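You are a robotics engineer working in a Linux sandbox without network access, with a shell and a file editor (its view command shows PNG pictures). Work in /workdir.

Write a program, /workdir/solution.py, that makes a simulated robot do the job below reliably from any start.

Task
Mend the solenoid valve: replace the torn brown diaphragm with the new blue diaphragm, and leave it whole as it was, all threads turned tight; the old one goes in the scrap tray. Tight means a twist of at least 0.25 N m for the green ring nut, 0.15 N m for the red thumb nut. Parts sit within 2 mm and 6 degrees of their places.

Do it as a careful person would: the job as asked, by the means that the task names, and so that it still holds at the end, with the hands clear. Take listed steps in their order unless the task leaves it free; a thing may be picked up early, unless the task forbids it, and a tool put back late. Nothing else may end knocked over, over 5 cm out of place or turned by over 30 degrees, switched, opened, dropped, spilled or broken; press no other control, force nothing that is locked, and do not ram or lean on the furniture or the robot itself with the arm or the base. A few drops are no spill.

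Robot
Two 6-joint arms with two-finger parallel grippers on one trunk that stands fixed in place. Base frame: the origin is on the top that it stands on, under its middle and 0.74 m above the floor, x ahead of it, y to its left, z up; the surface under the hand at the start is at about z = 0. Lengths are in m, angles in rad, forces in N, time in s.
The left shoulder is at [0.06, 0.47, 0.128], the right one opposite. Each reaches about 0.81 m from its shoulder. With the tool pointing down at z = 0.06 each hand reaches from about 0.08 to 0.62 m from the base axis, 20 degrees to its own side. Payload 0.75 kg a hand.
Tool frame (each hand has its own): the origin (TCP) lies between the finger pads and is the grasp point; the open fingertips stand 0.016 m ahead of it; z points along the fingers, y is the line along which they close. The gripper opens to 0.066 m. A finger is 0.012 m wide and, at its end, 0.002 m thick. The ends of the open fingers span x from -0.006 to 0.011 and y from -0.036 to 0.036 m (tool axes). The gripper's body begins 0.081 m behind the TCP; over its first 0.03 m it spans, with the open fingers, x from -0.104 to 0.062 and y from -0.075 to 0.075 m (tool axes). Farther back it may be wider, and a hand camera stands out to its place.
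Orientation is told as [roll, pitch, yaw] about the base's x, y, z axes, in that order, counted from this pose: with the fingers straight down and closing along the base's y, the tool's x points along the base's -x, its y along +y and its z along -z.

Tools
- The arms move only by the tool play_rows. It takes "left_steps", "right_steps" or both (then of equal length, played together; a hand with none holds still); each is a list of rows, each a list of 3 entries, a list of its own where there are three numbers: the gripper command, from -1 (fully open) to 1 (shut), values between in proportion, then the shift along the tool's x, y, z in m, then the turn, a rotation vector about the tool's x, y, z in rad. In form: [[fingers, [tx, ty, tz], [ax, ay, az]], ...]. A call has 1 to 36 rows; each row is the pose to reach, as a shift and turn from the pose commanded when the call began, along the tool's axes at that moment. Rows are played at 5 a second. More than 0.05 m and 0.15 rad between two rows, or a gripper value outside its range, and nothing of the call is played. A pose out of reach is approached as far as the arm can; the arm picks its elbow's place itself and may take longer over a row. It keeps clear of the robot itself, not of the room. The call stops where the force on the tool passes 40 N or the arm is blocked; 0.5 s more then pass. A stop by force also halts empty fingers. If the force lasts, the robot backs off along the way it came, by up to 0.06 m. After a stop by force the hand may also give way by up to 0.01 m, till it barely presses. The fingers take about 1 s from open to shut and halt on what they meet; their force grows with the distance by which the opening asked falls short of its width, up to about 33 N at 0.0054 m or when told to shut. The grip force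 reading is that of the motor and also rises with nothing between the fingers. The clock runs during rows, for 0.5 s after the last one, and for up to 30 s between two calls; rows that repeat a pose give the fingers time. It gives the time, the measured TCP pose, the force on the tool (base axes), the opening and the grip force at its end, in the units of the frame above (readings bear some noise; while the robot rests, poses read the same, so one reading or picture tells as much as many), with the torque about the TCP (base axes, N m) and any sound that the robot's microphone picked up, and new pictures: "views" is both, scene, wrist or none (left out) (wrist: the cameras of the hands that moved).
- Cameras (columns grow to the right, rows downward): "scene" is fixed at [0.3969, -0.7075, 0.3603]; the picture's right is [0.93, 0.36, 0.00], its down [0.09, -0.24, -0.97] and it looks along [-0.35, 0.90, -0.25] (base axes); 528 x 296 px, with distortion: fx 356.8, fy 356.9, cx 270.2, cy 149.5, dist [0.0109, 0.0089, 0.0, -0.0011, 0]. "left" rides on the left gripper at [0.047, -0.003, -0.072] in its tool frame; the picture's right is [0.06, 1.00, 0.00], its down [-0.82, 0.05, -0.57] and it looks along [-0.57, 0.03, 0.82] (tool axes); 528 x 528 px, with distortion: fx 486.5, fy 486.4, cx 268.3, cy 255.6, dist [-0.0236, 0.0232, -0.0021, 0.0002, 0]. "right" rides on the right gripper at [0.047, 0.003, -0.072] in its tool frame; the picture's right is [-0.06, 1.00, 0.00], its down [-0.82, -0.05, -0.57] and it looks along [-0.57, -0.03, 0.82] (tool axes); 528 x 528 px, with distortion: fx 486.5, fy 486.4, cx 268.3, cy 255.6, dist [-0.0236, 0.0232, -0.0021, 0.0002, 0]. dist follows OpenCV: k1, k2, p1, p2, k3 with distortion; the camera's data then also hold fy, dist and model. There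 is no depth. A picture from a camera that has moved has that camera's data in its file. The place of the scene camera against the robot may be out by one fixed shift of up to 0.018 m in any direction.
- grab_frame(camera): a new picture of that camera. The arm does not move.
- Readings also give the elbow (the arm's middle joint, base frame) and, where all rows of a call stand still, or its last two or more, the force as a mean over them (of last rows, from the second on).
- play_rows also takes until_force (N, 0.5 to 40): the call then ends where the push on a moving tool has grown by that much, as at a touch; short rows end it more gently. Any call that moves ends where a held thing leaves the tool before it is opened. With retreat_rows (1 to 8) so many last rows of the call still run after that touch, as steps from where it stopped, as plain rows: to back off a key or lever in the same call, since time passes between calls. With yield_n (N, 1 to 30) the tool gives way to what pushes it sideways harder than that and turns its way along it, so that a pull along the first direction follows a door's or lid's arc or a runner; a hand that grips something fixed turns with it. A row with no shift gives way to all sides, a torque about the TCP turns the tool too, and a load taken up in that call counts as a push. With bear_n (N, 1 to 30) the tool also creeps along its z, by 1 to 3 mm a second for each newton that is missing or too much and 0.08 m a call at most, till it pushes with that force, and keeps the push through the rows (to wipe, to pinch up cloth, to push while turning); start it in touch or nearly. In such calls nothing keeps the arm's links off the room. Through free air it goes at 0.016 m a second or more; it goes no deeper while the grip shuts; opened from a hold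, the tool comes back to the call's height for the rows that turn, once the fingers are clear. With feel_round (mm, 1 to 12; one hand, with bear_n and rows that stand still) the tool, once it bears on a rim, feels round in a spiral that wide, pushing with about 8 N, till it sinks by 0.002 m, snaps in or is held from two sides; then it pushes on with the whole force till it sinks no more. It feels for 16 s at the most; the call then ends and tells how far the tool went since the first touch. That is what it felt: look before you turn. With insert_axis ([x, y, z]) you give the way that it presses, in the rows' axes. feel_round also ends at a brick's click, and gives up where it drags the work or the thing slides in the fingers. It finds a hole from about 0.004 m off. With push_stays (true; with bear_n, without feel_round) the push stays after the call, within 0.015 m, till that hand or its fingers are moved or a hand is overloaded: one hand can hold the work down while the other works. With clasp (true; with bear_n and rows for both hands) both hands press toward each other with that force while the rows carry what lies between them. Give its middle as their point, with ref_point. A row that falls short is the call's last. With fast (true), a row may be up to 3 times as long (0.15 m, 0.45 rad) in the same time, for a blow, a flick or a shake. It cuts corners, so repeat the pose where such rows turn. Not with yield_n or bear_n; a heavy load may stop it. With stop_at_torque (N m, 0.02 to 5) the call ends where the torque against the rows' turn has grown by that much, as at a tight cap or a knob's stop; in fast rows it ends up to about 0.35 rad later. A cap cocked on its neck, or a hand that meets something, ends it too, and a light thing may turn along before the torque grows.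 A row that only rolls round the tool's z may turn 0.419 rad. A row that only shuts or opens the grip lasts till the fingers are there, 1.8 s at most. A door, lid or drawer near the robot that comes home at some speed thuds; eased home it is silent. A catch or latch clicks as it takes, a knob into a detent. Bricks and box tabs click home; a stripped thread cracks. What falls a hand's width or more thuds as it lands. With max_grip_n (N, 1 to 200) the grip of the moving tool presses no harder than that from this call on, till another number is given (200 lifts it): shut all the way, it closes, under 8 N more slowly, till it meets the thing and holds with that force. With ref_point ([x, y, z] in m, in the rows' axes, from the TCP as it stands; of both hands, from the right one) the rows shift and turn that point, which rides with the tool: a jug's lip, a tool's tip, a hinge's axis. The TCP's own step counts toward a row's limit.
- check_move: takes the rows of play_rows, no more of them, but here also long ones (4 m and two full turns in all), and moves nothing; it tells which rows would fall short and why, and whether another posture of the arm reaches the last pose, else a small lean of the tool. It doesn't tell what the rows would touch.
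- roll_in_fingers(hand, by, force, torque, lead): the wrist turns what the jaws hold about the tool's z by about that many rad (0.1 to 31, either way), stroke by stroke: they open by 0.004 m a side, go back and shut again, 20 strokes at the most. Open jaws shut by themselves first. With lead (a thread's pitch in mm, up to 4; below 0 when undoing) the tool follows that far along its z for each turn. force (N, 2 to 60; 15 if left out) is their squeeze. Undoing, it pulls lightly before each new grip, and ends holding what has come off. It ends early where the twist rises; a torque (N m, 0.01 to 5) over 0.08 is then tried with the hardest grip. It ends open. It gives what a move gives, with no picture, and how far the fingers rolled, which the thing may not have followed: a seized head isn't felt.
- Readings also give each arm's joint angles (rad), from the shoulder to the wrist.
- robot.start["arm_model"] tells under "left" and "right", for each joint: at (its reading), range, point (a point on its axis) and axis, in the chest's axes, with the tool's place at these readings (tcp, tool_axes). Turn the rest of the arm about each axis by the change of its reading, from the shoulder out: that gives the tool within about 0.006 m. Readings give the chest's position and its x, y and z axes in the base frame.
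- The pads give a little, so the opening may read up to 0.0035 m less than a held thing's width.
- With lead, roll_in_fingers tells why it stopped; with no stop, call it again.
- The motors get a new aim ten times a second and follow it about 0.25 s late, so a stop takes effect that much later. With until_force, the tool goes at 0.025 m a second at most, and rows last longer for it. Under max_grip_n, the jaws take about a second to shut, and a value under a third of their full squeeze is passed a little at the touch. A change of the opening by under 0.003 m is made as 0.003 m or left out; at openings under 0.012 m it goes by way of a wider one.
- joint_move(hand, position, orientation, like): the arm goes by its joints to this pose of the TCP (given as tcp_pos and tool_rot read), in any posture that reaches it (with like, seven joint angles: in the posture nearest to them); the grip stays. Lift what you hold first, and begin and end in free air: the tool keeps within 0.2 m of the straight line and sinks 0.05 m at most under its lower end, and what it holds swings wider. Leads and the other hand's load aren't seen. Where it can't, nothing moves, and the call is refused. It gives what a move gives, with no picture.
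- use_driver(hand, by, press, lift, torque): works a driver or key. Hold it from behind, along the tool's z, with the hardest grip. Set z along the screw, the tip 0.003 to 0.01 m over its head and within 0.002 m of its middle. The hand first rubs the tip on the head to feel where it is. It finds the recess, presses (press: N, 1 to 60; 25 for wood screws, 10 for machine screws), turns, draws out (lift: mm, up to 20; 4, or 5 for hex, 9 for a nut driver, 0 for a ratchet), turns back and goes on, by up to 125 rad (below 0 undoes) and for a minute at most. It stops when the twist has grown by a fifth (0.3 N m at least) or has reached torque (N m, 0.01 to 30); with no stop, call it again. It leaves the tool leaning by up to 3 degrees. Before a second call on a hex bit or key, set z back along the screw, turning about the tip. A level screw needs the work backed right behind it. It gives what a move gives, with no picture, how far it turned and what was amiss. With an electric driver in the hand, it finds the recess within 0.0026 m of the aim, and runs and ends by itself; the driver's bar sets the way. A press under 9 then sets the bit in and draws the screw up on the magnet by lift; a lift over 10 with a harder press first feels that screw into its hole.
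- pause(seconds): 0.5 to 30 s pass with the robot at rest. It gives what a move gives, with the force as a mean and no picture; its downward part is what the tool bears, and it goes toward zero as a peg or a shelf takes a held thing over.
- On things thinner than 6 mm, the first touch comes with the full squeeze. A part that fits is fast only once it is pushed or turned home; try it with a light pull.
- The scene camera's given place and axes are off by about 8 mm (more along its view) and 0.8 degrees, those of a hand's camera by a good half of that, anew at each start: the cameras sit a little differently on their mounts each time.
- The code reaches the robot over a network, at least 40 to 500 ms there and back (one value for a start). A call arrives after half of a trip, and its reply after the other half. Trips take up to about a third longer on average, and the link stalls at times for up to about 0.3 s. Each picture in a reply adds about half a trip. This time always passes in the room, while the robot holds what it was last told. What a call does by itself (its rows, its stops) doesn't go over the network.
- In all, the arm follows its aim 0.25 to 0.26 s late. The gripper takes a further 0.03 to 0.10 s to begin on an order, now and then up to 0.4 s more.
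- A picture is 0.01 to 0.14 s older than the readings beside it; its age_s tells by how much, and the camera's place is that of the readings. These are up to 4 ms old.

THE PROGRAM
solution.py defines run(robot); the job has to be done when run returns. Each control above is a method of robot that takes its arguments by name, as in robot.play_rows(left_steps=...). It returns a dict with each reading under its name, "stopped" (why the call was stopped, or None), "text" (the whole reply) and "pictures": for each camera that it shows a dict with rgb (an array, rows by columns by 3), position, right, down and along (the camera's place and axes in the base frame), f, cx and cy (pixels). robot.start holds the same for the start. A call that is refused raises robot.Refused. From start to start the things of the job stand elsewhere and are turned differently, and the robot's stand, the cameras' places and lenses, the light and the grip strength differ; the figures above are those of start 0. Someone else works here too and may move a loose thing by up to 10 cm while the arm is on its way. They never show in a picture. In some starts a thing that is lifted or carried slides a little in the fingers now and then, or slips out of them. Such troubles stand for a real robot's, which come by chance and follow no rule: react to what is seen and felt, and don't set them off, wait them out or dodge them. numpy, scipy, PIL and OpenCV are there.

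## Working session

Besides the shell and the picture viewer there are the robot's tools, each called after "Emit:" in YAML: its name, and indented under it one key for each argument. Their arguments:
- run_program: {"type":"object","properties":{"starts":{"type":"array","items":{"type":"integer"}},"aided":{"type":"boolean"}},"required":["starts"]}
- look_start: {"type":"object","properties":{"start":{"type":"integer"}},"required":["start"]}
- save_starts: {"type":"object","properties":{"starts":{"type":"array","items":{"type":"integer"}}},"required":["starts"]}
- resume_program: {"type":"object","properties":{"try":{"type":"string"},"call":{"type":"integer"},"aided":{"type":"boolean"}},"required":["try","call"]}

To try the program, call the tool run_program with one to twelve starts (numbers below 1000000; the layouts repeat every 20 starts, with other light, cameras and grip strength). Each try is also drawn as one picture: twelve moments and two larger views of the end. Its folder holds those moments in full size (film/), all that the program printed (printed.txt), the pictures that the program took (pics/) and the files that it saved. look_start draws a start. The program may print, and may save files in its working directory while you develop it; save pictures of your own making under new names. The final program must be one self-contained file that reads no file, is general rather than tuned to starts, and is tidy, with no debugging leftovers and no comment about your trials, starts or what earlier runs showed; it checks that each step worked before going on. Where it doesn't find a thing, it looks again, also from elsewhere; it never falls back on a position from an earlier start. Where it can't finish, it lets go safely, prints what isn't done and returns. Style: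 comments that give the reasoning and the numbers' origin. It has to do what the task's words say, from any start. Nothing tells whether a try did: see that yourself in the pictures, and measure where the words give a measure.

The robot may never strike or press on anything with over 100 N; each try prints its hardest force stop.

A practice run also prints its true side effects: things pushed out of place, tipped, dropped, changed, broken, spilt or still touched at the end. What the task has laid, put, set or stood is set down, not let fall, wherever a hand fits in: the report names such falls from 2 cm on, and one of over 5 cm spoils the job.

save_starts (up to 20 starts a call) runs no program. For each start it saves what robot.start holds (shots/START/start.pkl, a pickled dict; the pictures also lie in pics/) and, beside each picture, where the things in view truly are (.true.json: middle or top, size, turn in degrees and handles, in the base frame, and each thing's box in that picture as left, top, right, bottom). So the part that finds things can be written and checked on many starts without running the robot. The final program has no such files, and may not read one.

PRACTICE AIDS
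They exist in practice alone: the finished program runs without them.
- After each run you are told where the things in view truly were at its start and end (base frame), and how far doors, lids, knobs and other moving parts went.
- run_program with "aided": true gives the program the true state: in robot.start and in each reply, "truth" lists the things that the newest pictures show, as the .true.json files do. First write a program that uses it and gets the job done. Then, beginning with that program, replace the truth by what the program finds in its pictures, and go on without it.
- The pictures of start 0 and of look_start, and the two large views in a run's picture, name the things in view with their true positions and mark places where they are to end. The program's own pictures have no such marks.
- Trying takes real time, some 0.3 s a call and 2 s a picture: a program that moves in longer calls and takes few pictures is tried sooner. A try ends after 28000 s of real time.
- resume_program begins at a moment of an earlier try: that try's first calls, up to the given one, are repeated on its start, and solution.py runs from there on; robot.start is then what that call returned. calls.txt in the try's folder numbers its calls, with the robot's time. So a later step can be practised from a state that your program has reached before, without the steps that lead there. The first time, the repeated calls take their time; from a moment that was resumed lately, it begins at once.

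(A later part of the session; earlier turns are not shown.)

```bash
cd /workdir; ls; wc -l src/*.py; cat src/h_job.py
```

```text
__pycache__
dev
mk
mkd
pics
runs
shots
sm
solution.py
src
start0
tmp
   78 src/a_geom.py
  123 src/b_shape.py
  146 src/c_fit.py
  100 src/c_search.py
  108 src/d_models.py
  124 src/e_arm.py
  145 src/f_hand.py
  150 src/g_world.py
  543 src/h_job.py
 1517 total
# ----------------------------------------------------------------------------
# Looking, taking and setting down
# ----------------------------------------------------------------------------

# Arguments of Hand.overlook: where an idle hand waits, five views that cover its side of the table,
# and five in between for a second look.
REST = (160, 20, 65)
FIRST_VIEWS = ((160, 30, 70), (170, 80, 70), (350, 82, 65), (350, 58, 65), (350, 34, 65))
MORE_VIEWS = ((130, 55, 78), (150, 100, 75), (290, 95, 60), (270, 68, 55), (270, 45, 60))

# Points on the open fingers, and on the face of the gripper's body.
GRIPPER = np.vstack([make_fingers(FULL_OPENING).points[::8], make_fingers(40).points[::8],
                     [(x, y, -81) for x in np.linspace(-104, 62, 9) for y in np.linspace(-75, 75, 9)]])


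class Handling:
    """Moves that any step needs. Only one hand is out at a time, so the arms cannot meet."""

    def __init__(self, robot):
        self.world = World(robot)
        self.hand = self.world.hands[0]

    def withdraw(self):
        self.travel(self.hand.overlook(*REST))

    def use(self, hand):
        if hand is not self.hand:
            self.withdraw()
        self.hand = hand

    def level(self):
        """The TCP's height for passing over everything known."""
        hand, world = self.hand, self.world
        top = max(64, *(apply(thing.place, thing.shape.points)[:, 2].max() for thing in world.placed()))
        hang = max(16, apply(hand.in_hand, hand.held.shape.points)[:, 2].max()) if hand.held else 16
        return top + hang + 18

    def travel(self, goal):
        """Goes up, across and down. Halfway the wrist is as its joints would be, so it turns the right way round."""
        hand, here = self.hand, self.hand.aim()
        near = apart(here, goal) < 20 and np.linalg.norm(rotvec(inverse(here) @ goal)) < 0.2
        level = max(here[2, 3], goal[2, 3]) if near else self.level()
        first, last = (raised(max(level - T[2, 3], 0)) @ T for T in (here, goal))
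        halfway = hand.pose_at((hand.joints_for(first) + hand.joints_for(last)) / 2, hand.errors)
        hand.move(first, pose((first + last)[:3, 3] / 2, halfway[:3, :3]), last, goal)

    def look(self, goal=None):
        if goal is not None:
            self.travel(goal)
        shot = Shot(self.hand)
        self.world.calibrate(shot)
        return shot

    def sweep(self, views):
        """Pictures from above, with both hands."""
        shots = []
        for hand in self.world.hands:
            self.use(hand)
            own = []
            for view in views:
                hand.move(hand.overlook(*view), speed=250.0)
                own.append(Shot(hand))
            # Most of the ground between the arms is bare table, which gives the camera's white balance.
            ground = GROUND[(abs(GROUND[..., 0] - 180) < 120) & (abs(GROUND[..., 1]) < 400)][None]
            pixels = [shot.project(apply(inverse(shot.view()[1]), ground)) for shot in own]
            colours = np.vstack([shot.sample(at)[shot.inside(at)] for shot, at in zip(own, pixels)])
            odd = np.linalg.norm(tone(colours) - np.median(tone(colours), 0), axis=1)
            gains = PALETTE[STUFF["table"]] / colours[odd <= np.quantile(odd, 0.33)].mean(0)
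            hand.gains = hand.gains * gains
            for shot in own:
                shot.rgb *= gains
            shots += own
        return shots

    def survey(self):
        """Finds the valve, the tray, the new diaphragm and the bare table."""
        world = self.world
        for hand in world.hands:
            hand.arm.jump(hand.arm.joints)
            hand.move(raised(max(320 - hand.aim()[2, 3], 0)) @ hand.aim(), hand.overlook(*REST))
        whole = Thing("valve", joined([(world.bench, np.eye(4)), (world.ring.shape, world.ring.place),
                                       (world.head.shape, world.head.place)]), "green", 68)
        shots, seen_by = [], set()
        for views in (FIRST_VIEWS, MORE_VIEWS):
            for shot in self.sweep(views):
                shots.append(shot)
                fit = Canvas(shot.view()).search(whole)
                if fit and fit.good(0.7, 150):
                    if not seen_by:
                        world.state[:3] = *fit.pose[:2, 3], heading(fit.pose)
                    if world.calibrate(shot, whole.shape, fit.pose):
                        seen_by.add(shot.hand)
            canvases = [Canvas(shot.view(world.scene(shot, [world.tray, world.new]))) for shot in shots if seen_by]
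            for thing in (world.tray, world.new):
                fits = [fit for fit in (canvas.search(thing) for canvas in canvases) if fit]
                if fits:
                    world.note(thing, max(fits, key=lambda fit: fit.score ** 3 * fit.count).pose)
            if len(seen_by) == 2 and len(world.placed()) == len(world.things):
                return world.chart(shots)
        missing = [thing.name for thing in world.things if thing.place is None] if len(seen_by) == 2 else ["valve"]
        raise Trouble("not found: " + ", ".join(missing))

    def view_from_above(self, point, distance, swing=0.0):
        """A picture of a point, by the hand that is out unless only the other one gets there."""
        views = [(hand, hand.viewing(point, distance, hand.facing + swing + turn, 65 * DEG), abs(turn))
                 for hand in ([self.hand] if self.hand.held else self.world.hands) for turn in (0, 0.5, -0.5, 1, -1)]
        hand, T, _ = min(views, key=lambda view: self.drawback(*view[:2]) + 20 * view[2] + 60 * (view[0] is not self.hand))
        self.use(hand)
        return self.look(raised(max(self.level() - T[2, 3], 0)) @ T)

    def search_around(self, point):
        """Pictures, taken as they are asked for: first around a point, then of the whole table."""
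        for swing in (0, 1.1, -1.1):
            yield self.view_from_above(np.r_[point[:2], 0], 320, swing)
        for hand in [self.hand] if self.hand.held else self.world.hands:
            for view in FIRST_VIEWS + MORE_VIEWS:
                self.use(hand)
                yield self.look(hand.overlook(*view))

    def find(self, thing):
        """Looks for a thing that has been lost. What shows in a picture is checked in a closer one."""
        world, near = self.world, self.hand.pose()
        world.slide_ring(thing, 4)
        if thing is not world.tray and apart(near, world.valve()) < 60:
            thing.place = raised((thing.seat + thing.entry) / 2)
            shots = [self.view_from_above(world.pose_of(thing)[:3, 3], 230, swing) for swing in (0.7, -0.7)]
            if world.measure(thing, shots, 3, 8, 0.15, score=0.65):
                return
            thing.place = None
        for shot in self.search_around(near[:3, 3]):
            T = world.spot(thing, shot)
            for swing in (0, 1.1, -1.1) if T is not None else ():
                closer = world.spot(thing, self.view_from_above(apply(T, (0, 0, thing.heart)), 200, swing))
                if closer is not None:
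                    return world.rest(thing, closer)
        raise Trouble(f"the {thing.name} is not to be found")

    def drawback(self, hand, T, part=None):
        """How bad a tool pose is: near unknown things, at the end of the reach, or in things other than `part`."""
        return (max(-self.world.elbow_room(T), 0) + 10 * max(20 - hand.reserve(T), 0)
                + 3 * self.world.buried(apply(T, GRIPPER), [part]))

    def pointing_down(self, point, yaws=None, part=None):
        """A fingers-down pose at a point, turned as the arm likes it best unless something is in the way."""
        hand, world = self.hand, self.world
        if yaws is None:
            # Looking along the pipe, the camera would see white and grey parts against white and grey.
            yaws = heading(world.valve()) + np.array([45, 68, 90, 112, 135, -45, -68, -90, -112, -135]) * DEG

        def cost(T):
            yaw = heading(T @ DOWN)
            return (8 * abs(wrap(yaw - 0.75 * hand.facing)) + abs(wrap(yaw - heading(hand.aim() @ DOWN)))
                    + self.drawback(hand, T, part))

        return min((pose(point, (0, 0, yaw)) @ DOWN for yaw in yaws), key=cost)

    def grasp(self, part):
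        """The tool pose in which a standing part is gripped."""
        T = self.world.pose_of(part)
        # The coil is gripped across its plug; the other parts are round.
        yaws = heading(T) + np.array([0, np.pi]) if part is self.world.head else None
        return self.pointing_down(apply(T, (0, 0, part.hold - 10)) + 10 * UP, yaws, part)

    def pick(self, part):
        hand, world = self.hand, self.world
        hand.open_to(FULL_OPENING)
        on_valve = apart(part.place, np.eye(4)) < 10
        for _ in range(3):
            above = raised(45) @ self.grasp(part)
            if not world.measure(part, [self.look(above)], *((1, 1, 0.01) if on_valve else (5, 2.5, 0.01))):
                part.place = None
                raise Trouble(f"the {part.name} had moved")
            if apart(above, self.grasp(part)) < 8:
                break
        hand.open_to(part.width + 26)
        hand.settle(self.grasp(part))
        hand.open_to(0)
        if abs(hand.arm.width - part.width) > 3.5:
            raise Trouble(f"the fingers missed the {part.name}")
        # Shutting has brought the part into the fingers' middle plane.
        hand.held, hand.in_hand = part, inverse(hand.pose()) @ world.pose_of(part)
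        hand.in_hand[1, 3] = 0
        part.place = None
        world.slide_ring(part, -5)
        hand.shift((0, 0, 22 if on_valve else 12), 25.0)
        if hand.miss(hand.aim())[2] < -9:
            hand.shift((0, 0, -22))
            self.release()
            raise Trouble(f"the {part.name} is stuck")

    def regard(self):
        """Measures how the held part sits, and tells whether it could."""
        hand, shot = self.hand, self.look()
        square = pose((0, 0, 12)) @ DOWN
        # Gripped rubber is squashed as a whole like its 12 mm stem, by up to 15 %; the pads give 1.4 mm.
        squash = np.clip((hand.arm.width + 1.4) / 12, 0.85, 1)
        shape = joined([(hand.held.shape, np.diag([1, squash, 1, 1]) @ inverse(square) @ hand.in_hand)])
        views = [shot.view(self.world.scene(shot, [hand.held]))]
        # Between flat pads it can slide in x and z and swing about y. That is believed if it fits clearly better.
        fit = fit_shape(shape, shot.tool() @ square, [0.7, 0.2, 1, 0.005, 0.006, 0.03], views, (12, 4))
        slid = fit_shape(shape, shot.tool() @ square, [2, 0.2, 3, 0.005, 0.06, 0.03], views, (40, 12, 4))
        if slid.good(max(fit.score + (0.2 if hand.held is self.world.spring else 0.05), 0.6)):
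            fit = slid
        if fit.good(0.5):
            hand.in_hand = inverse(shot.tool()) @ fit.pose @ inverse(square) @ hand.in_hand
        return fit.good(0.5)

    def holding_at(self, foot):
        """The tool pose in which the held part stands upright with its foot at a point."""
        hand, world = self.hand, self.world
        if hand.held is world.head:
            return pose(foot, (0, 0, heading(world.valve()))) @ inverse(hand.in_hand)
        yaw = heading(self.pointing_down(foot + 20 * UP)) - heading(inverse(hand.in_hand))
        return pose(foot, (0, 0, yaw)) @ inverse(hand.in_hand)

    def press(self, goal):
        """Goes straight down to 2 mm beyond `goal` (some 3 N). Tells whether nothing held it up on the way."""
        hand = self.hand
        height = hand.miss(goal)[2]
        while height > -2:
            step = min(4.5, height + 2.01)
            height -= step
            hand.shift((0, 0, -step))
            if hand.miss(goal)[2] > max(height + 3.5, 2.5):
                return False
        return True

    def release(self):
        hand = self.hand
        part, hand.held = hand.held, None
        self.world.rest(part, hand.pose() @ hand.in_hand)
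        # With the push still on, the fingertips would drop onto the part's flange and drag it aside.
        hand.arm.play([raised(2.5) @ hand.arm.command])
        hand.open_to(hand.arm.width + 16)
        hand.shift(-45 * hand.aim()[:3, 2], 60.0)
        hand.open_to(FULL_OPENING)

    def set_down(self, foot):
        self.travel(raised(36) @ self.holding_at(foot))
        self.regard()
        self.hand.move(raised(7) @ self.holding_at(foot), speed=50.0)
        self.press(self.holding_at(foot))
        if self.hand.miss(self.holding_at(foot))[2] > 6:
            raise Trouble("the place is not free")
        self.release()

    def free_place(self, hands):
        """A bare spot near the valve, which these hands reach, with room for the open fingers around it."""
        world = self.world
        far = np.max([np.linalg.norm(GROUND[..., :2] - hand.arm.shoulder[:2], axis=-1) for hand in hands], 0)
        close = np.min([np.linalg.norm(GROUND[..., :2] - hand.arm.shoulder[:2], axis=-1) for hand in hands], 0)
        lacks = (110 - world.room, 60 - world.gap(GROUND), far - 490, 230 - close)
        cost = np.linalg.norm(GROUND - world.valve()[:3, 3], axis=-1) + 8 * np.maximum(lacks, 0).sum(0)
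        return GROUND.reshape(-1, 3)[np.where(world.bare, cost, np.inf).argmin()]

    def let_go(self):
        """Backs off upward; what the hand holds is set down on the table."""
        hand = self.hand
        if not hand.held:
            hand.open_to(max(hand.arm.width + 16, 40))
        hand.shift((0, 0, np.clip(self.level() - hand.aim()[2, 3], 1, 60)), 50.0)
        if hand.held:
            self.set_down(self.free_place([hand]))
        hand.open_to(FULL_OPENING)

    def stand_up(self, part):
        """Grips a fallen part across its axis with the hand leaning toward its top, and leans over the other way.

        The gripper's body clears the table at 38 degrees to its back, and at 48 to the camera's side. Where there
        is no room to lean, the part is only moved, to lie where there is. Either way it has to be found anew.
        """
        world = self.world

        def leaning(point, yaw, side, angle):
            return pose(point, (0, 0, yaw)) @ pitched(angle) @ spun(side) @ DOWN @ pose((-3, 0, -11))

        T, circle = world.pose_of(part), np.arange(0, 360, 20) * DEG
        heart, tilt = apply(T, (0, 0, part.heart)), lean(T)
        yaws = [np.arctan2(T[1, 2], T[0, 2])] if tilt < 165 * DEG else circle
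        grips = [(hand, yaw, side, min(angle * DEG, tilt)) for hand in world.hands for yaw in yaws
                 for side, angle in ((0, 38), (np.pi, 48), (0, 0), (np.pi, 0))]
        hand, yaw, side, angle = min(grips, key=lambda grip: self.drawback(grip[0], leaning(heart, *grip[1:]), part)
                                     + (grip[0] is not self.hand) + grip[2] / 2 + 8 * (grip[3] == 0))
        self.use(hand)
        self.travel(leaning(heart + 70 * UP, yaw, side, 0))
        hand.open_to(2 * part.radius + 22)
        hand.settle(leaning(heart, yaw, side, angle), 1.2)
        hand.open_to(0)
        hand.held, hand.in_hand, part.place = part, inverse(hand.pose()) @ T, None
        hand.move(raised(30) @ hand.aim(), leaning(heart + 70 * UP, yaw, side, 0), speed=60.0)

        place = self.free_place([hand]) + part.heart * UP
        back = -max(tilt - angle - part.rights, 0) if angle else 0
        yaw = min(circle, key=lambda yaw: self.drawback(hand, leaning(place, yaw, side, back or 38 * DEG))
                  - 0.01 * hand.reserve(leaning(place, yaw, side, back or 38 * DEG)))
        goal = leaning(place, yaw, side, back)
        lowest = min(apply(goal @ hand.in_hand, part.shape.points)[:, 2].min(), apply(goal, GRIPPER)[:, 2].min() - 2)
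        self.travel(leaning(place + (50 - lowest) * UP, yaw, side, 0))
        hand.settle(raised(-lowest) @ goal, 1.2)
        self.release()
        hand.move(leaning(place + (80 - lowest) * UP, yaw, side, 0))
        part.place = None

    def insert(self):
        """Lowers the held part into the valve. Where it meets a rim, it tries again a little aside."""
        hand, world, part = self.hand, self.world, self.hand.held

        def goal(foot, attempt):
            return self.holding_at(apply(world.valve() @ spun(2.4 * attempt), (0.55 * np.sqrt(attempt), 0, foot)))

        # What slides down the stem is let go just short of its seat, so that it isn't pressed or dragged.
        depth = np.clip(part.entry - 8, part.seat, part.seat + 3)
        self.travel(goal(part.entry + 34, 0))
        for attempt in range(9):
            self.regard()
            for _ in range(3):
                hover = goal(part.entry + 4, attempt)
                hand.settle(hover, 0.6)
                if not self.regard():
                    raise Trouble(f"the {part.name} has shifted in the fingers")
                if np.hypot(*hand.miss(goal(0, attempt))[:2]) < 0.8:
                    break
            if self.press(goal(depth, attempt)):
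                return self.release()
            hand.move(raised(30) @ hover, speed=50.0)
        raise Trouble(f"the {part.name} does not go in")

    def seated(self, part):
        """Looks whether a part has gone right down, with a margin to the 2 mm and 6 degrees that are allowed.

        Two pictures 50 degrees apart give its height to half a mm. Once it is down, it has under 2 mm of play.
        """
        hand, world = self.hand, self.world
        part.place = pose((0, 0, part.seat), (0, 0, heading(part.place)))
        middle = apply(world.pose_of(part), (0, 0, part.height / 2))
        # From the side one looks through the spring; only from above do its turns close up to an outline.
        first, *others = (raised(45) @ self.grasp(part) @ spun(swing) if part is world.spring else
                          hand.viewing(middle, 170, hand.facing + swing, 35 * DEG) for swing in (0, -50 * DEG, 50 * DEG))
        shots = [self.look(T) for T in (first, max(others, key=lambda T: min(world.elbow_room(T), hand.reserve(T))))]
        return (world.measure(part, shots, 1, 1.5, 0.02) and apart(part.place, np.eye(4)) < 2
                and abs(part.place[2, 3] - part.seat) < 1.7 and lean(part.place) < 4 * DEG
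                and (part is not world.head or abs(heading(part.place)) < 4 * DEG))


# ----------------------------------------------------------------------------
# The job
# ----------------------------------------------------------------------------

STROKE = 1.8  # rad; any longer and the fingers would meet the pins of the coil's plug
LEAD = 3.0 / (2 * np.pi)  # the ring nut's rise per rad


class Job(Handling):
    def reach(self, hand, T):
        """A hand's reserve over a pose, at the height of travel."""
        return hand.reserve(pose((*T[:2, 3], 130), (0, 0, hand.facing)) @ DOWN)

    def fetch(self, part, target):
        """Takes a part in a hand that also reaches the pose `target`, if need be by way of the table."""
        world = self.world
        for _ in range(4):
            if part.place is None:
                self.find(part)
            if lean(part.place) < 15 * DEG:
                break
            self.stand_up(part)
        else:
            raise Trouble(f"the {part.name} does not stay standing")
        source = world.pose_of(part)
        able = [hand for hand in self.hands if min(self.reach(hand, source), self.reach(hand, target)) > 20]
        if not able:
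            self.use(max(self.hands, key=lambda hand: self.reach(hand, source)))
            self.pick(part)
            self.set_down(self.free_place(self.hands))
        self.use(able[0] if able else max(self.hands, key=lambda hand: self.reach(hand, target)))
        self.pick(part)

    def park(self, part):
        self.fetch(part, self.world.valve())
        self.set_down(self.free_place([self.hand]))
        if not self.world.measure(part, [self.look()], 3, 2, 0.01):
            raise Trouble(f"the {part.name} does not stand where it was put")

    def fit_in(self, part):
        self.fetch(part, self.world.valve())
        self.insert()
        if not self.seated(part):
            raise Trouble(f"the {part.name} does not sit right")

    def scrap(self):
        world, tray, old = self.world, self.world.tray, self.world.old
        for thing in (tray, old):
            if thing.place is None:
                self.find(thing)
        if not world.in_tray(world.pose_of(old)[:3, 3]):
            self.fetch(old, world.pose_of(tray))
            if not world.measure(tray, [self.look(raised(150) @ self.holding_at(world.pose_of(tray)[:3, 3]))], 6, 2, 0.01):
                tray.place = None
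                self.find(tray)
            self.set_down(np.r_[world.pose_of(tray)[:2, 3], 4])
        shot = self.view_from_above(world.pose_of(tray)[:3, 3], 250)
        for thing in (tray, old):
            if not world.measure(thing, [shot], 5, 2, 0.01):
                thing.place = None
        if old.place is None or not world.in_tray(world.pose_of(old)[:3, 3]):
            raise Trouble("the torn diaphragm is not seen in the tray")

    def at_ring(self, turn):
        """The tool pose on the ring nut at the start of a stroke by `turn`, which is centred across the plug."""
        world = self.world
        yaw = self.hand.facing + wrap(2 * (heading(world.pose_of(world.head)) - self.hand.facing)) / 2
        return pose((*world.valve()[:2, 3], world.ring.place[2, 3] + world.ring.hold), (0, 0, yaw + turn / 2)) @ DOWN

    def straddle_ring(self, turn):
        """Brings the open fingers down around the ring nut. They clear it by 3 mm, so it is viewed thrice first."""
        self.use(self.hands[0])
        hand, world = self.hand, self.world
        hand.open_to(FULL_OPENING)
        shots = [self.look(raised(height) @ self.at_ring(way)) for height, way in ((100, -turn), (100, turn), (52, turn))]
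        if not world.measure(world.ring, shots, 0.5, 3, 0.01):
            raise Trouble("the ring nut is not where it should be")
        hand.settle(raised(20) @ self.at_ring(turn))
        hand.shift((0, 0, -20))

    def stroke(self, turn, pace, **options):
        hand, ring = self.hand, self.world.ring
        hand.centre(self.at_ring(turn))
        hand.open_to(0)
        if abs(hand.arm.width - ring.width) > 3.5:
            raise Trouble("the fingers missed the ring nut")
        if turn > 0:
            hand.shift((0, 0, -LEAD * turn))
        return hand.arm.roll(turn, pace, **options)

    def back_stroke(self, turn):
        hand, world = self.hand, self.world
        hand.open_to(FULL_OPENING)
        hand.arm.roll(wrap(heading(hand.aim()) - heading(self.at_ring(turn))))
        shot = self.look()
        world.ring.place = raised(world.ring.place[2, 3] - LEAD * turn)
        world.measure(world.ring, [shot], 0.4, 1.5, 0.005, score=0.33)
        world.measure(world.head, [shot], 0.3, 0.3, 0.003)
        return world.ring.place[2, 3]

    def undo_ring(self):
        ring = self.world.ring
        self.straddle_ring(-STROKE)
        feet = []
        while len(feet) < 3 or np.mean(feet[-3:]) < ring.entry - 0.7 or min(feet[-3:]) < ring.entry - 1:
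            if len(feet) == 24:
                raise Trouble("the ring nut does not come off")
            self.stroke(-STROKE, 0.3)
            feet.append(self.back_stroke(-STROKE))
        self.hand.shift((0, 0, 80), 80.0)
        ring.place = None
        self.world.slide_ring(self.world.head, 4)

    def twist(self):
        return self.hand.arm.reply[self.hand.side + "_moment"][2]

    def tighten(self, goal, torque):
        """Grips a nut and turns it on in small steps, until it takes `torque`. Returns the most that it took."""
        hand = self.hand
        hand.centre(goal)
        idle = []
        for _ in range(4):
            hand.arm.roll(0.02)
            idle.append(self.twist())
        hand.open_to(0)
        taken = [0.0]
        for _ in range(30):
            hand.arm.roll(0.012)
            taken.append(self.twist() - np.mean(idle[1:]))
            if min(taken[-2:]) > torque:
                break
        hand.open_to(hand.arm.width + 20)
        print("tight", np.round(idle, 2), np.round(taken, 2))
        return np.minimum(taken[1:], taken[:-1]).max()

    def do_up_ring(self):
        world, ring = self.world, self.world.ring
        if ring.place is None:
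            world.head.shape, ring.place = make_head().shape, raised(ring.entry)
        self.straddle_ring(STROKE)
        for _ in range(20):
            stopped = self.stroke(STROKE, 0.06, stop_at_torque=0.25)
            down = self.back_stroke(STROKE) < ring.seat + 2
            if stopped and down and self.tighten(self.at_ring(STROKE), 0.45) > 0.35:
                return self.hand.shift((0, 0, 95), 80.0)
        raise Trouble("the ring nut does not come tight")

    def do_up_thumb_nut(self):
        goal = raised(81.5 - self.world.head.hold) @ self.grasp(self.world.head)
        self.travel(raised(32) @ goal)
        self.hand.open_to(44)
        self.hand.settle(goal)
        taken = self.tighten(goal, 0.26)
        self.hand.shift((0, 0, 35), 80.0)
        if taken < 0.21:
            raise Trouble("the thumb nut is not tight yet")

    def inspect(self):
        if not self.seated(self.world.head):
            print("head not seated at end")

    def prepare(self):
        """Ranks the hands: the first works on the valve. Where both could, it is the one by the new diaphragm."""
        world = self.world
        self.survey()
        self.hands = sorted(world.hands, key=lambda hand: -min(self.reach(hand, world.valve()), 50)
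                            - 0.01 * self.reach(hand, world.pose_of(world.new)))

    def steps(self):
        world = self.world
        stack = (world.head, world.spring, world.plate)
        return [("find the things", self.prepare),
                ("undo the ring nut", self.undo_ring),
                *((f"take out the {part.name}", self.park, part) for part in stack),
                ("put the torn diaphragm in the scrap tray", self.scrap),
                *((f"fit the {part.name}", self.fit_in, part) for part in (world.new, *stack[::-1])),
                ("tighten the ring nut", self.do_up_ring),
                ("tighten the thumb nut", self.do_up_thumb_nut),
                ("check the work", self.inspect)]

    def persist(self, step, arguments, tries=6):
        """Does a step; after any trouble the hand is freed and the step begun anew. Tells whether it worked."""
        for tried in range(tries + 1):
            try:
                if tried:
                    self.let_go()
                if tried < tries:
                    step(*arguments)
                    return True
            except Trouble as trouble:
                print(f"Trouble: {trouble}")
        return False

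    def run(self):
        steps = self.steps()
        while steps and self.persist(steps[0][1], steps[0][2:]):
            steps.pop(0)
        print("Not done: " + "; ".join(step[0] for step in steps) if steps else "The valve is mended.")
        self.persist(self.withdraw, (), 2)
```

```bash
cd /workdir; cat src/g_world.py src/c_search.py
```

```text
# ----------------------------------------------------------------------------
# Where the things are
# ----------------------------------------------------------------------------

CELL = 5
GROUND = np.stack(np.meshgrid(np.arange(-200, 700, CELL), np.arange(-600, 600, CELL), 0.0, indexing="ij"), -1)[:, :, 0]


class World:
    """Where things are. A Kalman filter joins all views of the valve into its place and the arms' errors."""

    def __init__(self, robot):
        self.state = np.r_[0.0, 0.0, 0.0, Hand.USUAL, Hand.USUAL]
        self.covariance = np.diag(np.r_[50.0, 50.0, 0.2, Hand.SPREAD, Hand.SPREAD] ** 2)
        self.slots = {"left": slice(3, 25), "right": slice(25, 47)}
        self.hands = [Hand(robot, side, self.state[slot]) for side, slot in self.slots.items()]
        self.bench, self.tray, self.ring, self.head = make_bench(), make_tray(), make_ring(), make_head()
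        self.spring, self.plate = make_spring(), make_plate()
        self.old, self.new = make_diaphragm("torn brown diaphragm", "brown"), make_diaphragm("new blue diaphragm", "blue")
        self.things = [self.tray, self.ring, self.head, self.spring, self.plate, self.old, self.new]
        for part in (self.ring, self.head, self.spring, self.plate, self.old):
            part.place = raised(part.seat)
        self.bare = np.zeros(GROUND.shape[:2], bool)
        self.room = None

    def valve(self, state=None):
        x, y, yaw = (self.state if state is None else state)[:3]
        return pose((x, y, 0), (0, 0, yaw))

    def pose_of(self, thing):
        return self.valve() @ thing.place

    def note(self, thing, T):
        thing.place = inverse(self.valve()) @ T

    def slide_ring(self, part, height):
        """Once undone, the ring nut rides on the head, this high over its foot, and counts to its shape."""
        if part is self.head:
            part.shape = joined([(make_head().shape, np.eye(4)), (self.ring.shape, raised(height))])

    def rest(self, thing, T):
        """Notes where a thing has come to rest. The ring nut sinks to the head's foot only on a flat floor."""
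        self.note(thing, T)
        self.slide_ring(thing, 4 if T[2, 3] > 20 else 0)

    def placed(self, but=()):
        return [thing for thing in self.things if thing.place is not None and thing not in but]

    def scene(self, shot, but=()):
        """The shapes that may show in a shot, the bench first."""
        held = [(shot.hand.held.shape, shot.tool() @ shot.hand.in_hand)] if shot.hand.held not in (None, *but) else []
        return [(self.bench, self.valve()), *held, *((thing.shape, self.pose_of(thing)) for thing in self.placed(but))]

    def calibrate(self, shot, shape=None, found_at=None):
        """Fits the bench in a shot and corrects the state by it. Tells whether the bench showed.

        At first sight, `shape` is the whole valve and `found_at` the pose that a search gave for it.
        """
        hand, slot = shot.hand, self.slots[shot.hand.side]
        # The tool's unexplained error is forgotten over some 400 mm or 1.5 rad of travel.
        local, reading = slot.start + np.arange(10, 16), hand.arm.forward(shot.joints)
        moved, hand.last_look = to_vector(inverse(hand.last_look) @ reading), reading
        kept = np.exp(-np.linalg.norm(moved[:3]) / 400 - np.linalg.norm(moved[3:]) / 1.5 - 0.01)
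        self.state[local] *= kept
        self.covariance[local] *= kept
        self.covariance[:, local] *= kept
        self.covariance[local, local] += (1 - kept ** 2) * Hand.SPREAD[10:16] ** 2

        def seen(state):
            return inverse(hand.camera_at(shot.joints, state[slot])) @ self.valve(state)

        back = inverse(seen(self.state))
        H = np.zeros((6, len(self.state)))
        for i in np.r_[0:3, slot]:
            H[:, i] = to_vector(back @ seen(self.state + 1e-5 * np.eye(len(self.state))[i])) / 1e-5
        spread = H @ self.covariance @ H.T
        vague = np.trace(spread[:3, :3]) > 3 ** 2 and shape is None
        # From afar an edge merges with the shadow beside it, so views from beyond 200 mm count less.
        weight = min(200 / np.linalg.norm(back[:3, 3]), 1) ** 3
        fit = fit_shape(shape or self.bench, self.valve(), spread / weight,
                        [shot.view([] if shape else self.scene(shot)[1:])], (30, 12, 4) if vague else (6, 4), found_at)
        if not (fit.good(0.6, 100) if vague else fit.good(0.55, 40)):
            return False
        gain = self.covariance @ H.T @ np.linalg.inv(spread)
        self.state += gain @ to_vector(inverse(self.valve()) @ fit.pose)
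        self.covariance -= gain @ (spread - np.linalg.inv(np.linalg.inv(spread) + weight * fit.information)) @ gain.T
        return True

    def measure(self, thing, shots, across, up, tilt, score=0.45):
        """Fits a thing near its known place, which may be off by so much. Tells whether it is there."""
        guess = self.pose_of(thing)
        fit = fit_shape(thing.shape, guess, level_spread(guess, across, up, tilt, 0.05),
                        [shot.view(self.scene(shot, [thing])) for shot in shots],
                        (30, 12, 4) if across > 2 else (16, 4) if up > 1 else (6, 4))
        if fit.good(score, 15):
            self.note(thing, fit.pose)
        return fit.good(score, 15)

    def off_board(self, points):
        """The distance of points from the board."""
        return np.linalg.norm(np.maximum(abs(apply(inverse(self.valve()), points)[..., :2]) - [140, 50], 0), axis=-1)

    def gap(self, points, but=()):
        """The distance of points from the board and from all known things."""
        return np.min([self.off_board(points), *(np.linalg.norm(points[..., :2] - self.pose_of(thing)[:2, 3], axis=-1)
                                                 - thing.radius for thing in self.placed(but))], 0)

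    def chart(self, shots):
        """Maps the bare table. `room` is the distance to anything else that is unknown, and so may be tall."""
        for shot in shots:
            canvas = Canvas(shot.view())
            bare = (likeness(canvas.tones, STUFF["table"]) > 0.25) & (canvas.stuff == STUFF["table"])
            pixels = shot.project(apply(inverse(canvas.camera), GROUND))
            self.bare |= cv2.remap(cv2.blur(bare.astype(np.float32), (3, 3)), (pixels.astype(np.float32) - 1) / 3, None,
                                   cv2.INTER_LINEAR) > 0.8
        # Known things hide some 20 mm of table around them, and specks under 25 mm are noise.
        unknown = cv2.morphologyEx((~self.bare & (self.gap(GROUND) > 20)).astype(np.uint8), cv2.MORPH_OPEN, np.ones((5, 5)))
        self.room = CELL * cv2.distanceTransform(1 - unknown, cv2.DIST_L2, 5)

    def room_at(self, points):
        cells = np.clip(np.rint((points[..., :2] - GROUND[0, 0, :2]) / CELL).astype(int), 0, np.array(self.room.shape) - 1)
        return self.room[cells[..., 0], cells[..., 1]]

    def elbow_room(self, T):
        """How far the gripper stays from unknown things; three discs cover its rail, its back and its camera."""
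        return (self.room_at(apply(T, [(0, 0, -81), (-70, 0, -81), (47, 0, -81)])) - [75, 35, 25]).min()

    def buried(self, points, but):
        """How many of the points lie inside or under known things, found by casting rays from far above."""
        eye = points.mean(0) + 5000 * UP
        scene = [(self.bench, self.valve()), *((thing.shape, self.pose_of(thing)) for thing in self.placed(but))]
        return (cast([(shape, pose(-eye) @ T) for shape, T in scene], points - eye)[0] < 1).sum()

    def in_tray(self, point):
        return self.tray.place is not None and abs(apply(inverse(self.pose_of(self.tray)), point)[:2]).max() < 50

    def floor(self, point):
        """The height on which something would lie at a point."""
        return 4.0 if self.in_tray(point) else 12.0 if self.off_board(point) == 0 else 0.0

    def spot(self, thing, shot):
        """The pose of a thing anywhere in a shot, standing or fallen, or None."""
        canvas = Canvas(shot.view(self.scene(shot, [thing])))
        fit = canvas.search(thing, self.floor)
        if fit and fit.good(0.75):
            return fit.pose
        if thing is self.spring:
            return canvas.lying_spring(self.floor)
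        fits = [fit for fit in (fit, canvas.search(thing, self.floor, thing.fallen, 0.2)) if fit]
        return max(fits, key=lambda fit: fit.score).pose if fits else None
# ----------------------------------------------------------------------------
# Finding a thing anywhere in a picture
# ----------------------------------------------------------------------------

def likeness(tones, stuff):
    """How well tones suit a stuff, from 0 to 1. Shade changes the brightness much, and strong colours a little."""
    ideal = tone(PALETTE[stuff])
    leeway = 0.08 + 0.3 * np.linalg.norm(ideal[..., 1:], axis=-1) * (stuff != STUFF["table"])
    off = tones - ideal
    return np.exp(-0.5 * ((off[..., 0] / 0.5) ** 2 + (off[..., 1] ** 2 + off[..., 2] ** 2) / leeway ** 2))


class Canvas:
    """Every third pixel of a view, with the depth and the stuff that the known things would show there."""

    def __init__(self, view):
        self.view = view
        picture, self.camera, others = view
        self.tones = tone(cv2.blur(picture.rgb, (3, 3))[1::3, 1::3])
        self.rays = picture.rays(np.stack(np.meshgrid(*(np.arange(1, n, 3) for n in picture.size)), -1))
        found = cast([(shape, inverse(self.camera) @ T) for shape, T in others], self.rays.reshape(-1, 3))
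        self.depth, self.stuff = (values.reshape(self.rays.shape[:2]) for values in found)
        self.explained = likeness(self.tones, self.stuff)

    def ground(self, rays, height=0.0):
        """Where rays meet a level plane."""
        rays = rays @ self.camera[:3, :3].T
        return self.camera[:3, 3] + rays * (height - self.camera[2, 3]) / np.minimum(rays[..., 2:], -0.01)

    def gain(self, shape, T):
        """How much better the picture is explained with a shape in it: the sum and the mean over its pixels."""
        T = inverse(self.camera) @ T
        points = apply(T, shape.points)
        points = points / np.maximum(points[:, 2:], 1.0)
        near = ((self.rays >= points.min(0) - 0.02) & (self.rays <= points.max(0) + 0.02)).all(-1)
        depth, stuff = cast([(shape, T)], self.rays[near])
        covered = depth < self.depth[near]
        gain = (likeness(self.tones[near], stuff) - self.explained[near])[covered]
        # A real thing has the table or known things around it; the leaflet's pictures of the parts have not.
        if len(gain) < 10 or covered.all() or self.explained[near][~covered].mean() < 0.3:
            return 0.0, 0.0
        return gain.sum(), gain.mean()

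    def search(self, thing, floor=lambda point: 0.0, turns=(np.eye(4),), sway=0.03):
        """The best fit of a thing at rest, or None.

        `floor(point)` is the height it would lie on. It is turned about the upright from one of `turns`,
        give or take `sway`.
        """
        unexplained = (likeness(self.tones, thing.colour) > self.explained + 0.3) & (self.stuff != STUFF["finger"])
        rays = [self.rays[patch].mean(0) for patch in patches(unexplained)[:6]]
        best, merit = None, 0.0
        for turn in turns:
            turn = turn @ raised(-thing.heart)
            low = apply(turn, thing.shape.points)[:, 2].min()
            hearts = [self.ground(ray, floor(self.ground(ray, -low)) - low) for ray in rays]
            poses = [pose(heart, (0, 0, yaw * DEG)) @ turn for heart in hearts for yaw in range(0, 360, 15)]
            guesses = [(*self.gain(thing.shape, T), T) for T in poses]
            for _, _, T in sorted((g for g in guesses if g[1] > 0.15), key=lambda g: -g[0] * g[1])[:3]:
                fit = fit_shape(thing.shape, T, level_spread(T, 3 + thing.radius / 15, 4, sway, 0.12), [self.view],
                                (30, 12, 4))
                total, mean = self.gain(thing.shape, fit.pose)
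                if fit.good(0.5, 15) and mean > 0.25 and fit.score * total > merit:
                    best, merit = fit, fit.score * total
        return best

    def lying_spring(self, floor):
        """A spring on its side has no outline to fit. It is a lone patch of stripes that run across its axis."""
        picture = self.view[0]
        down, right = np.gradient(tone(picture.rgb)[..., 0])
        stripes = (right + 1j * down) ** 2
        rough = cv2.blur(abs(stripes), (7, 7))[1::3, 1::3] > 0.07 ** 2
        ground = np.isin(self.stuff, [STUFF["table"], STUFF["wood"], STUFF["rim"]]).astype(np.uint8)
        for patch in patches(rough & (cv2.erode(ground, np.ones((5, 5))) > 0)):
            ray = self.rays[patch].mean(0)
            height = floor(self.ground(ray, 9)) + 8.7
            middle, grain = self.ground(ray, height), stripes[1::3, 1::3][patch]
            size = np.sqrt(patch.sum()) * 3 * apply(inverse(self.camera), middle)[2] / picture.focal[0]
            around = (cv2.dilate(patch.astype(np.uint8), np.ones((9, 9))) > 0) & ~patch
            if 15 < size < 28 and abs(grain.sum()) > 0.3 * abs(grain).sum() and self.explained[around].mean() > 0.5:
                angle = np.angle(grain.sum()) / 2
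                x, y, _ = self.ground(ray + 0.01 * np.array([np.cos(angle), np.sin(angle), 0]), height) - middle
                return pose(middle, (0, 0, np.arctan2(y, x))) @ pitched(np.pi / 2) @ raised(-9.5)
        return None


def patches(mask):
    """The connected patches of a mask, the largest first, without specks."""
    mask = cv2.blur(mask.astype(np.float32), (3, 3)) > 0.5
    labels = cv2.connectedComponents(mask.astype(np.uint8))[1]
    sizes = np.bincount(labels[mask])
    return [labels == i for i in np.argsort(-sizes) if sizes[i] >= 10]


def level_spread(T, across, up, tilt, yaw):
    """The covariance, in a pose's own frame, of errors that are given in the base frame."""
    turn = np.kron(np.eye(2), T[:3, :3])
    return turn.T @ np.diag(np.square([across, across, up, tilt, tilt, yaw])) @ turn
```

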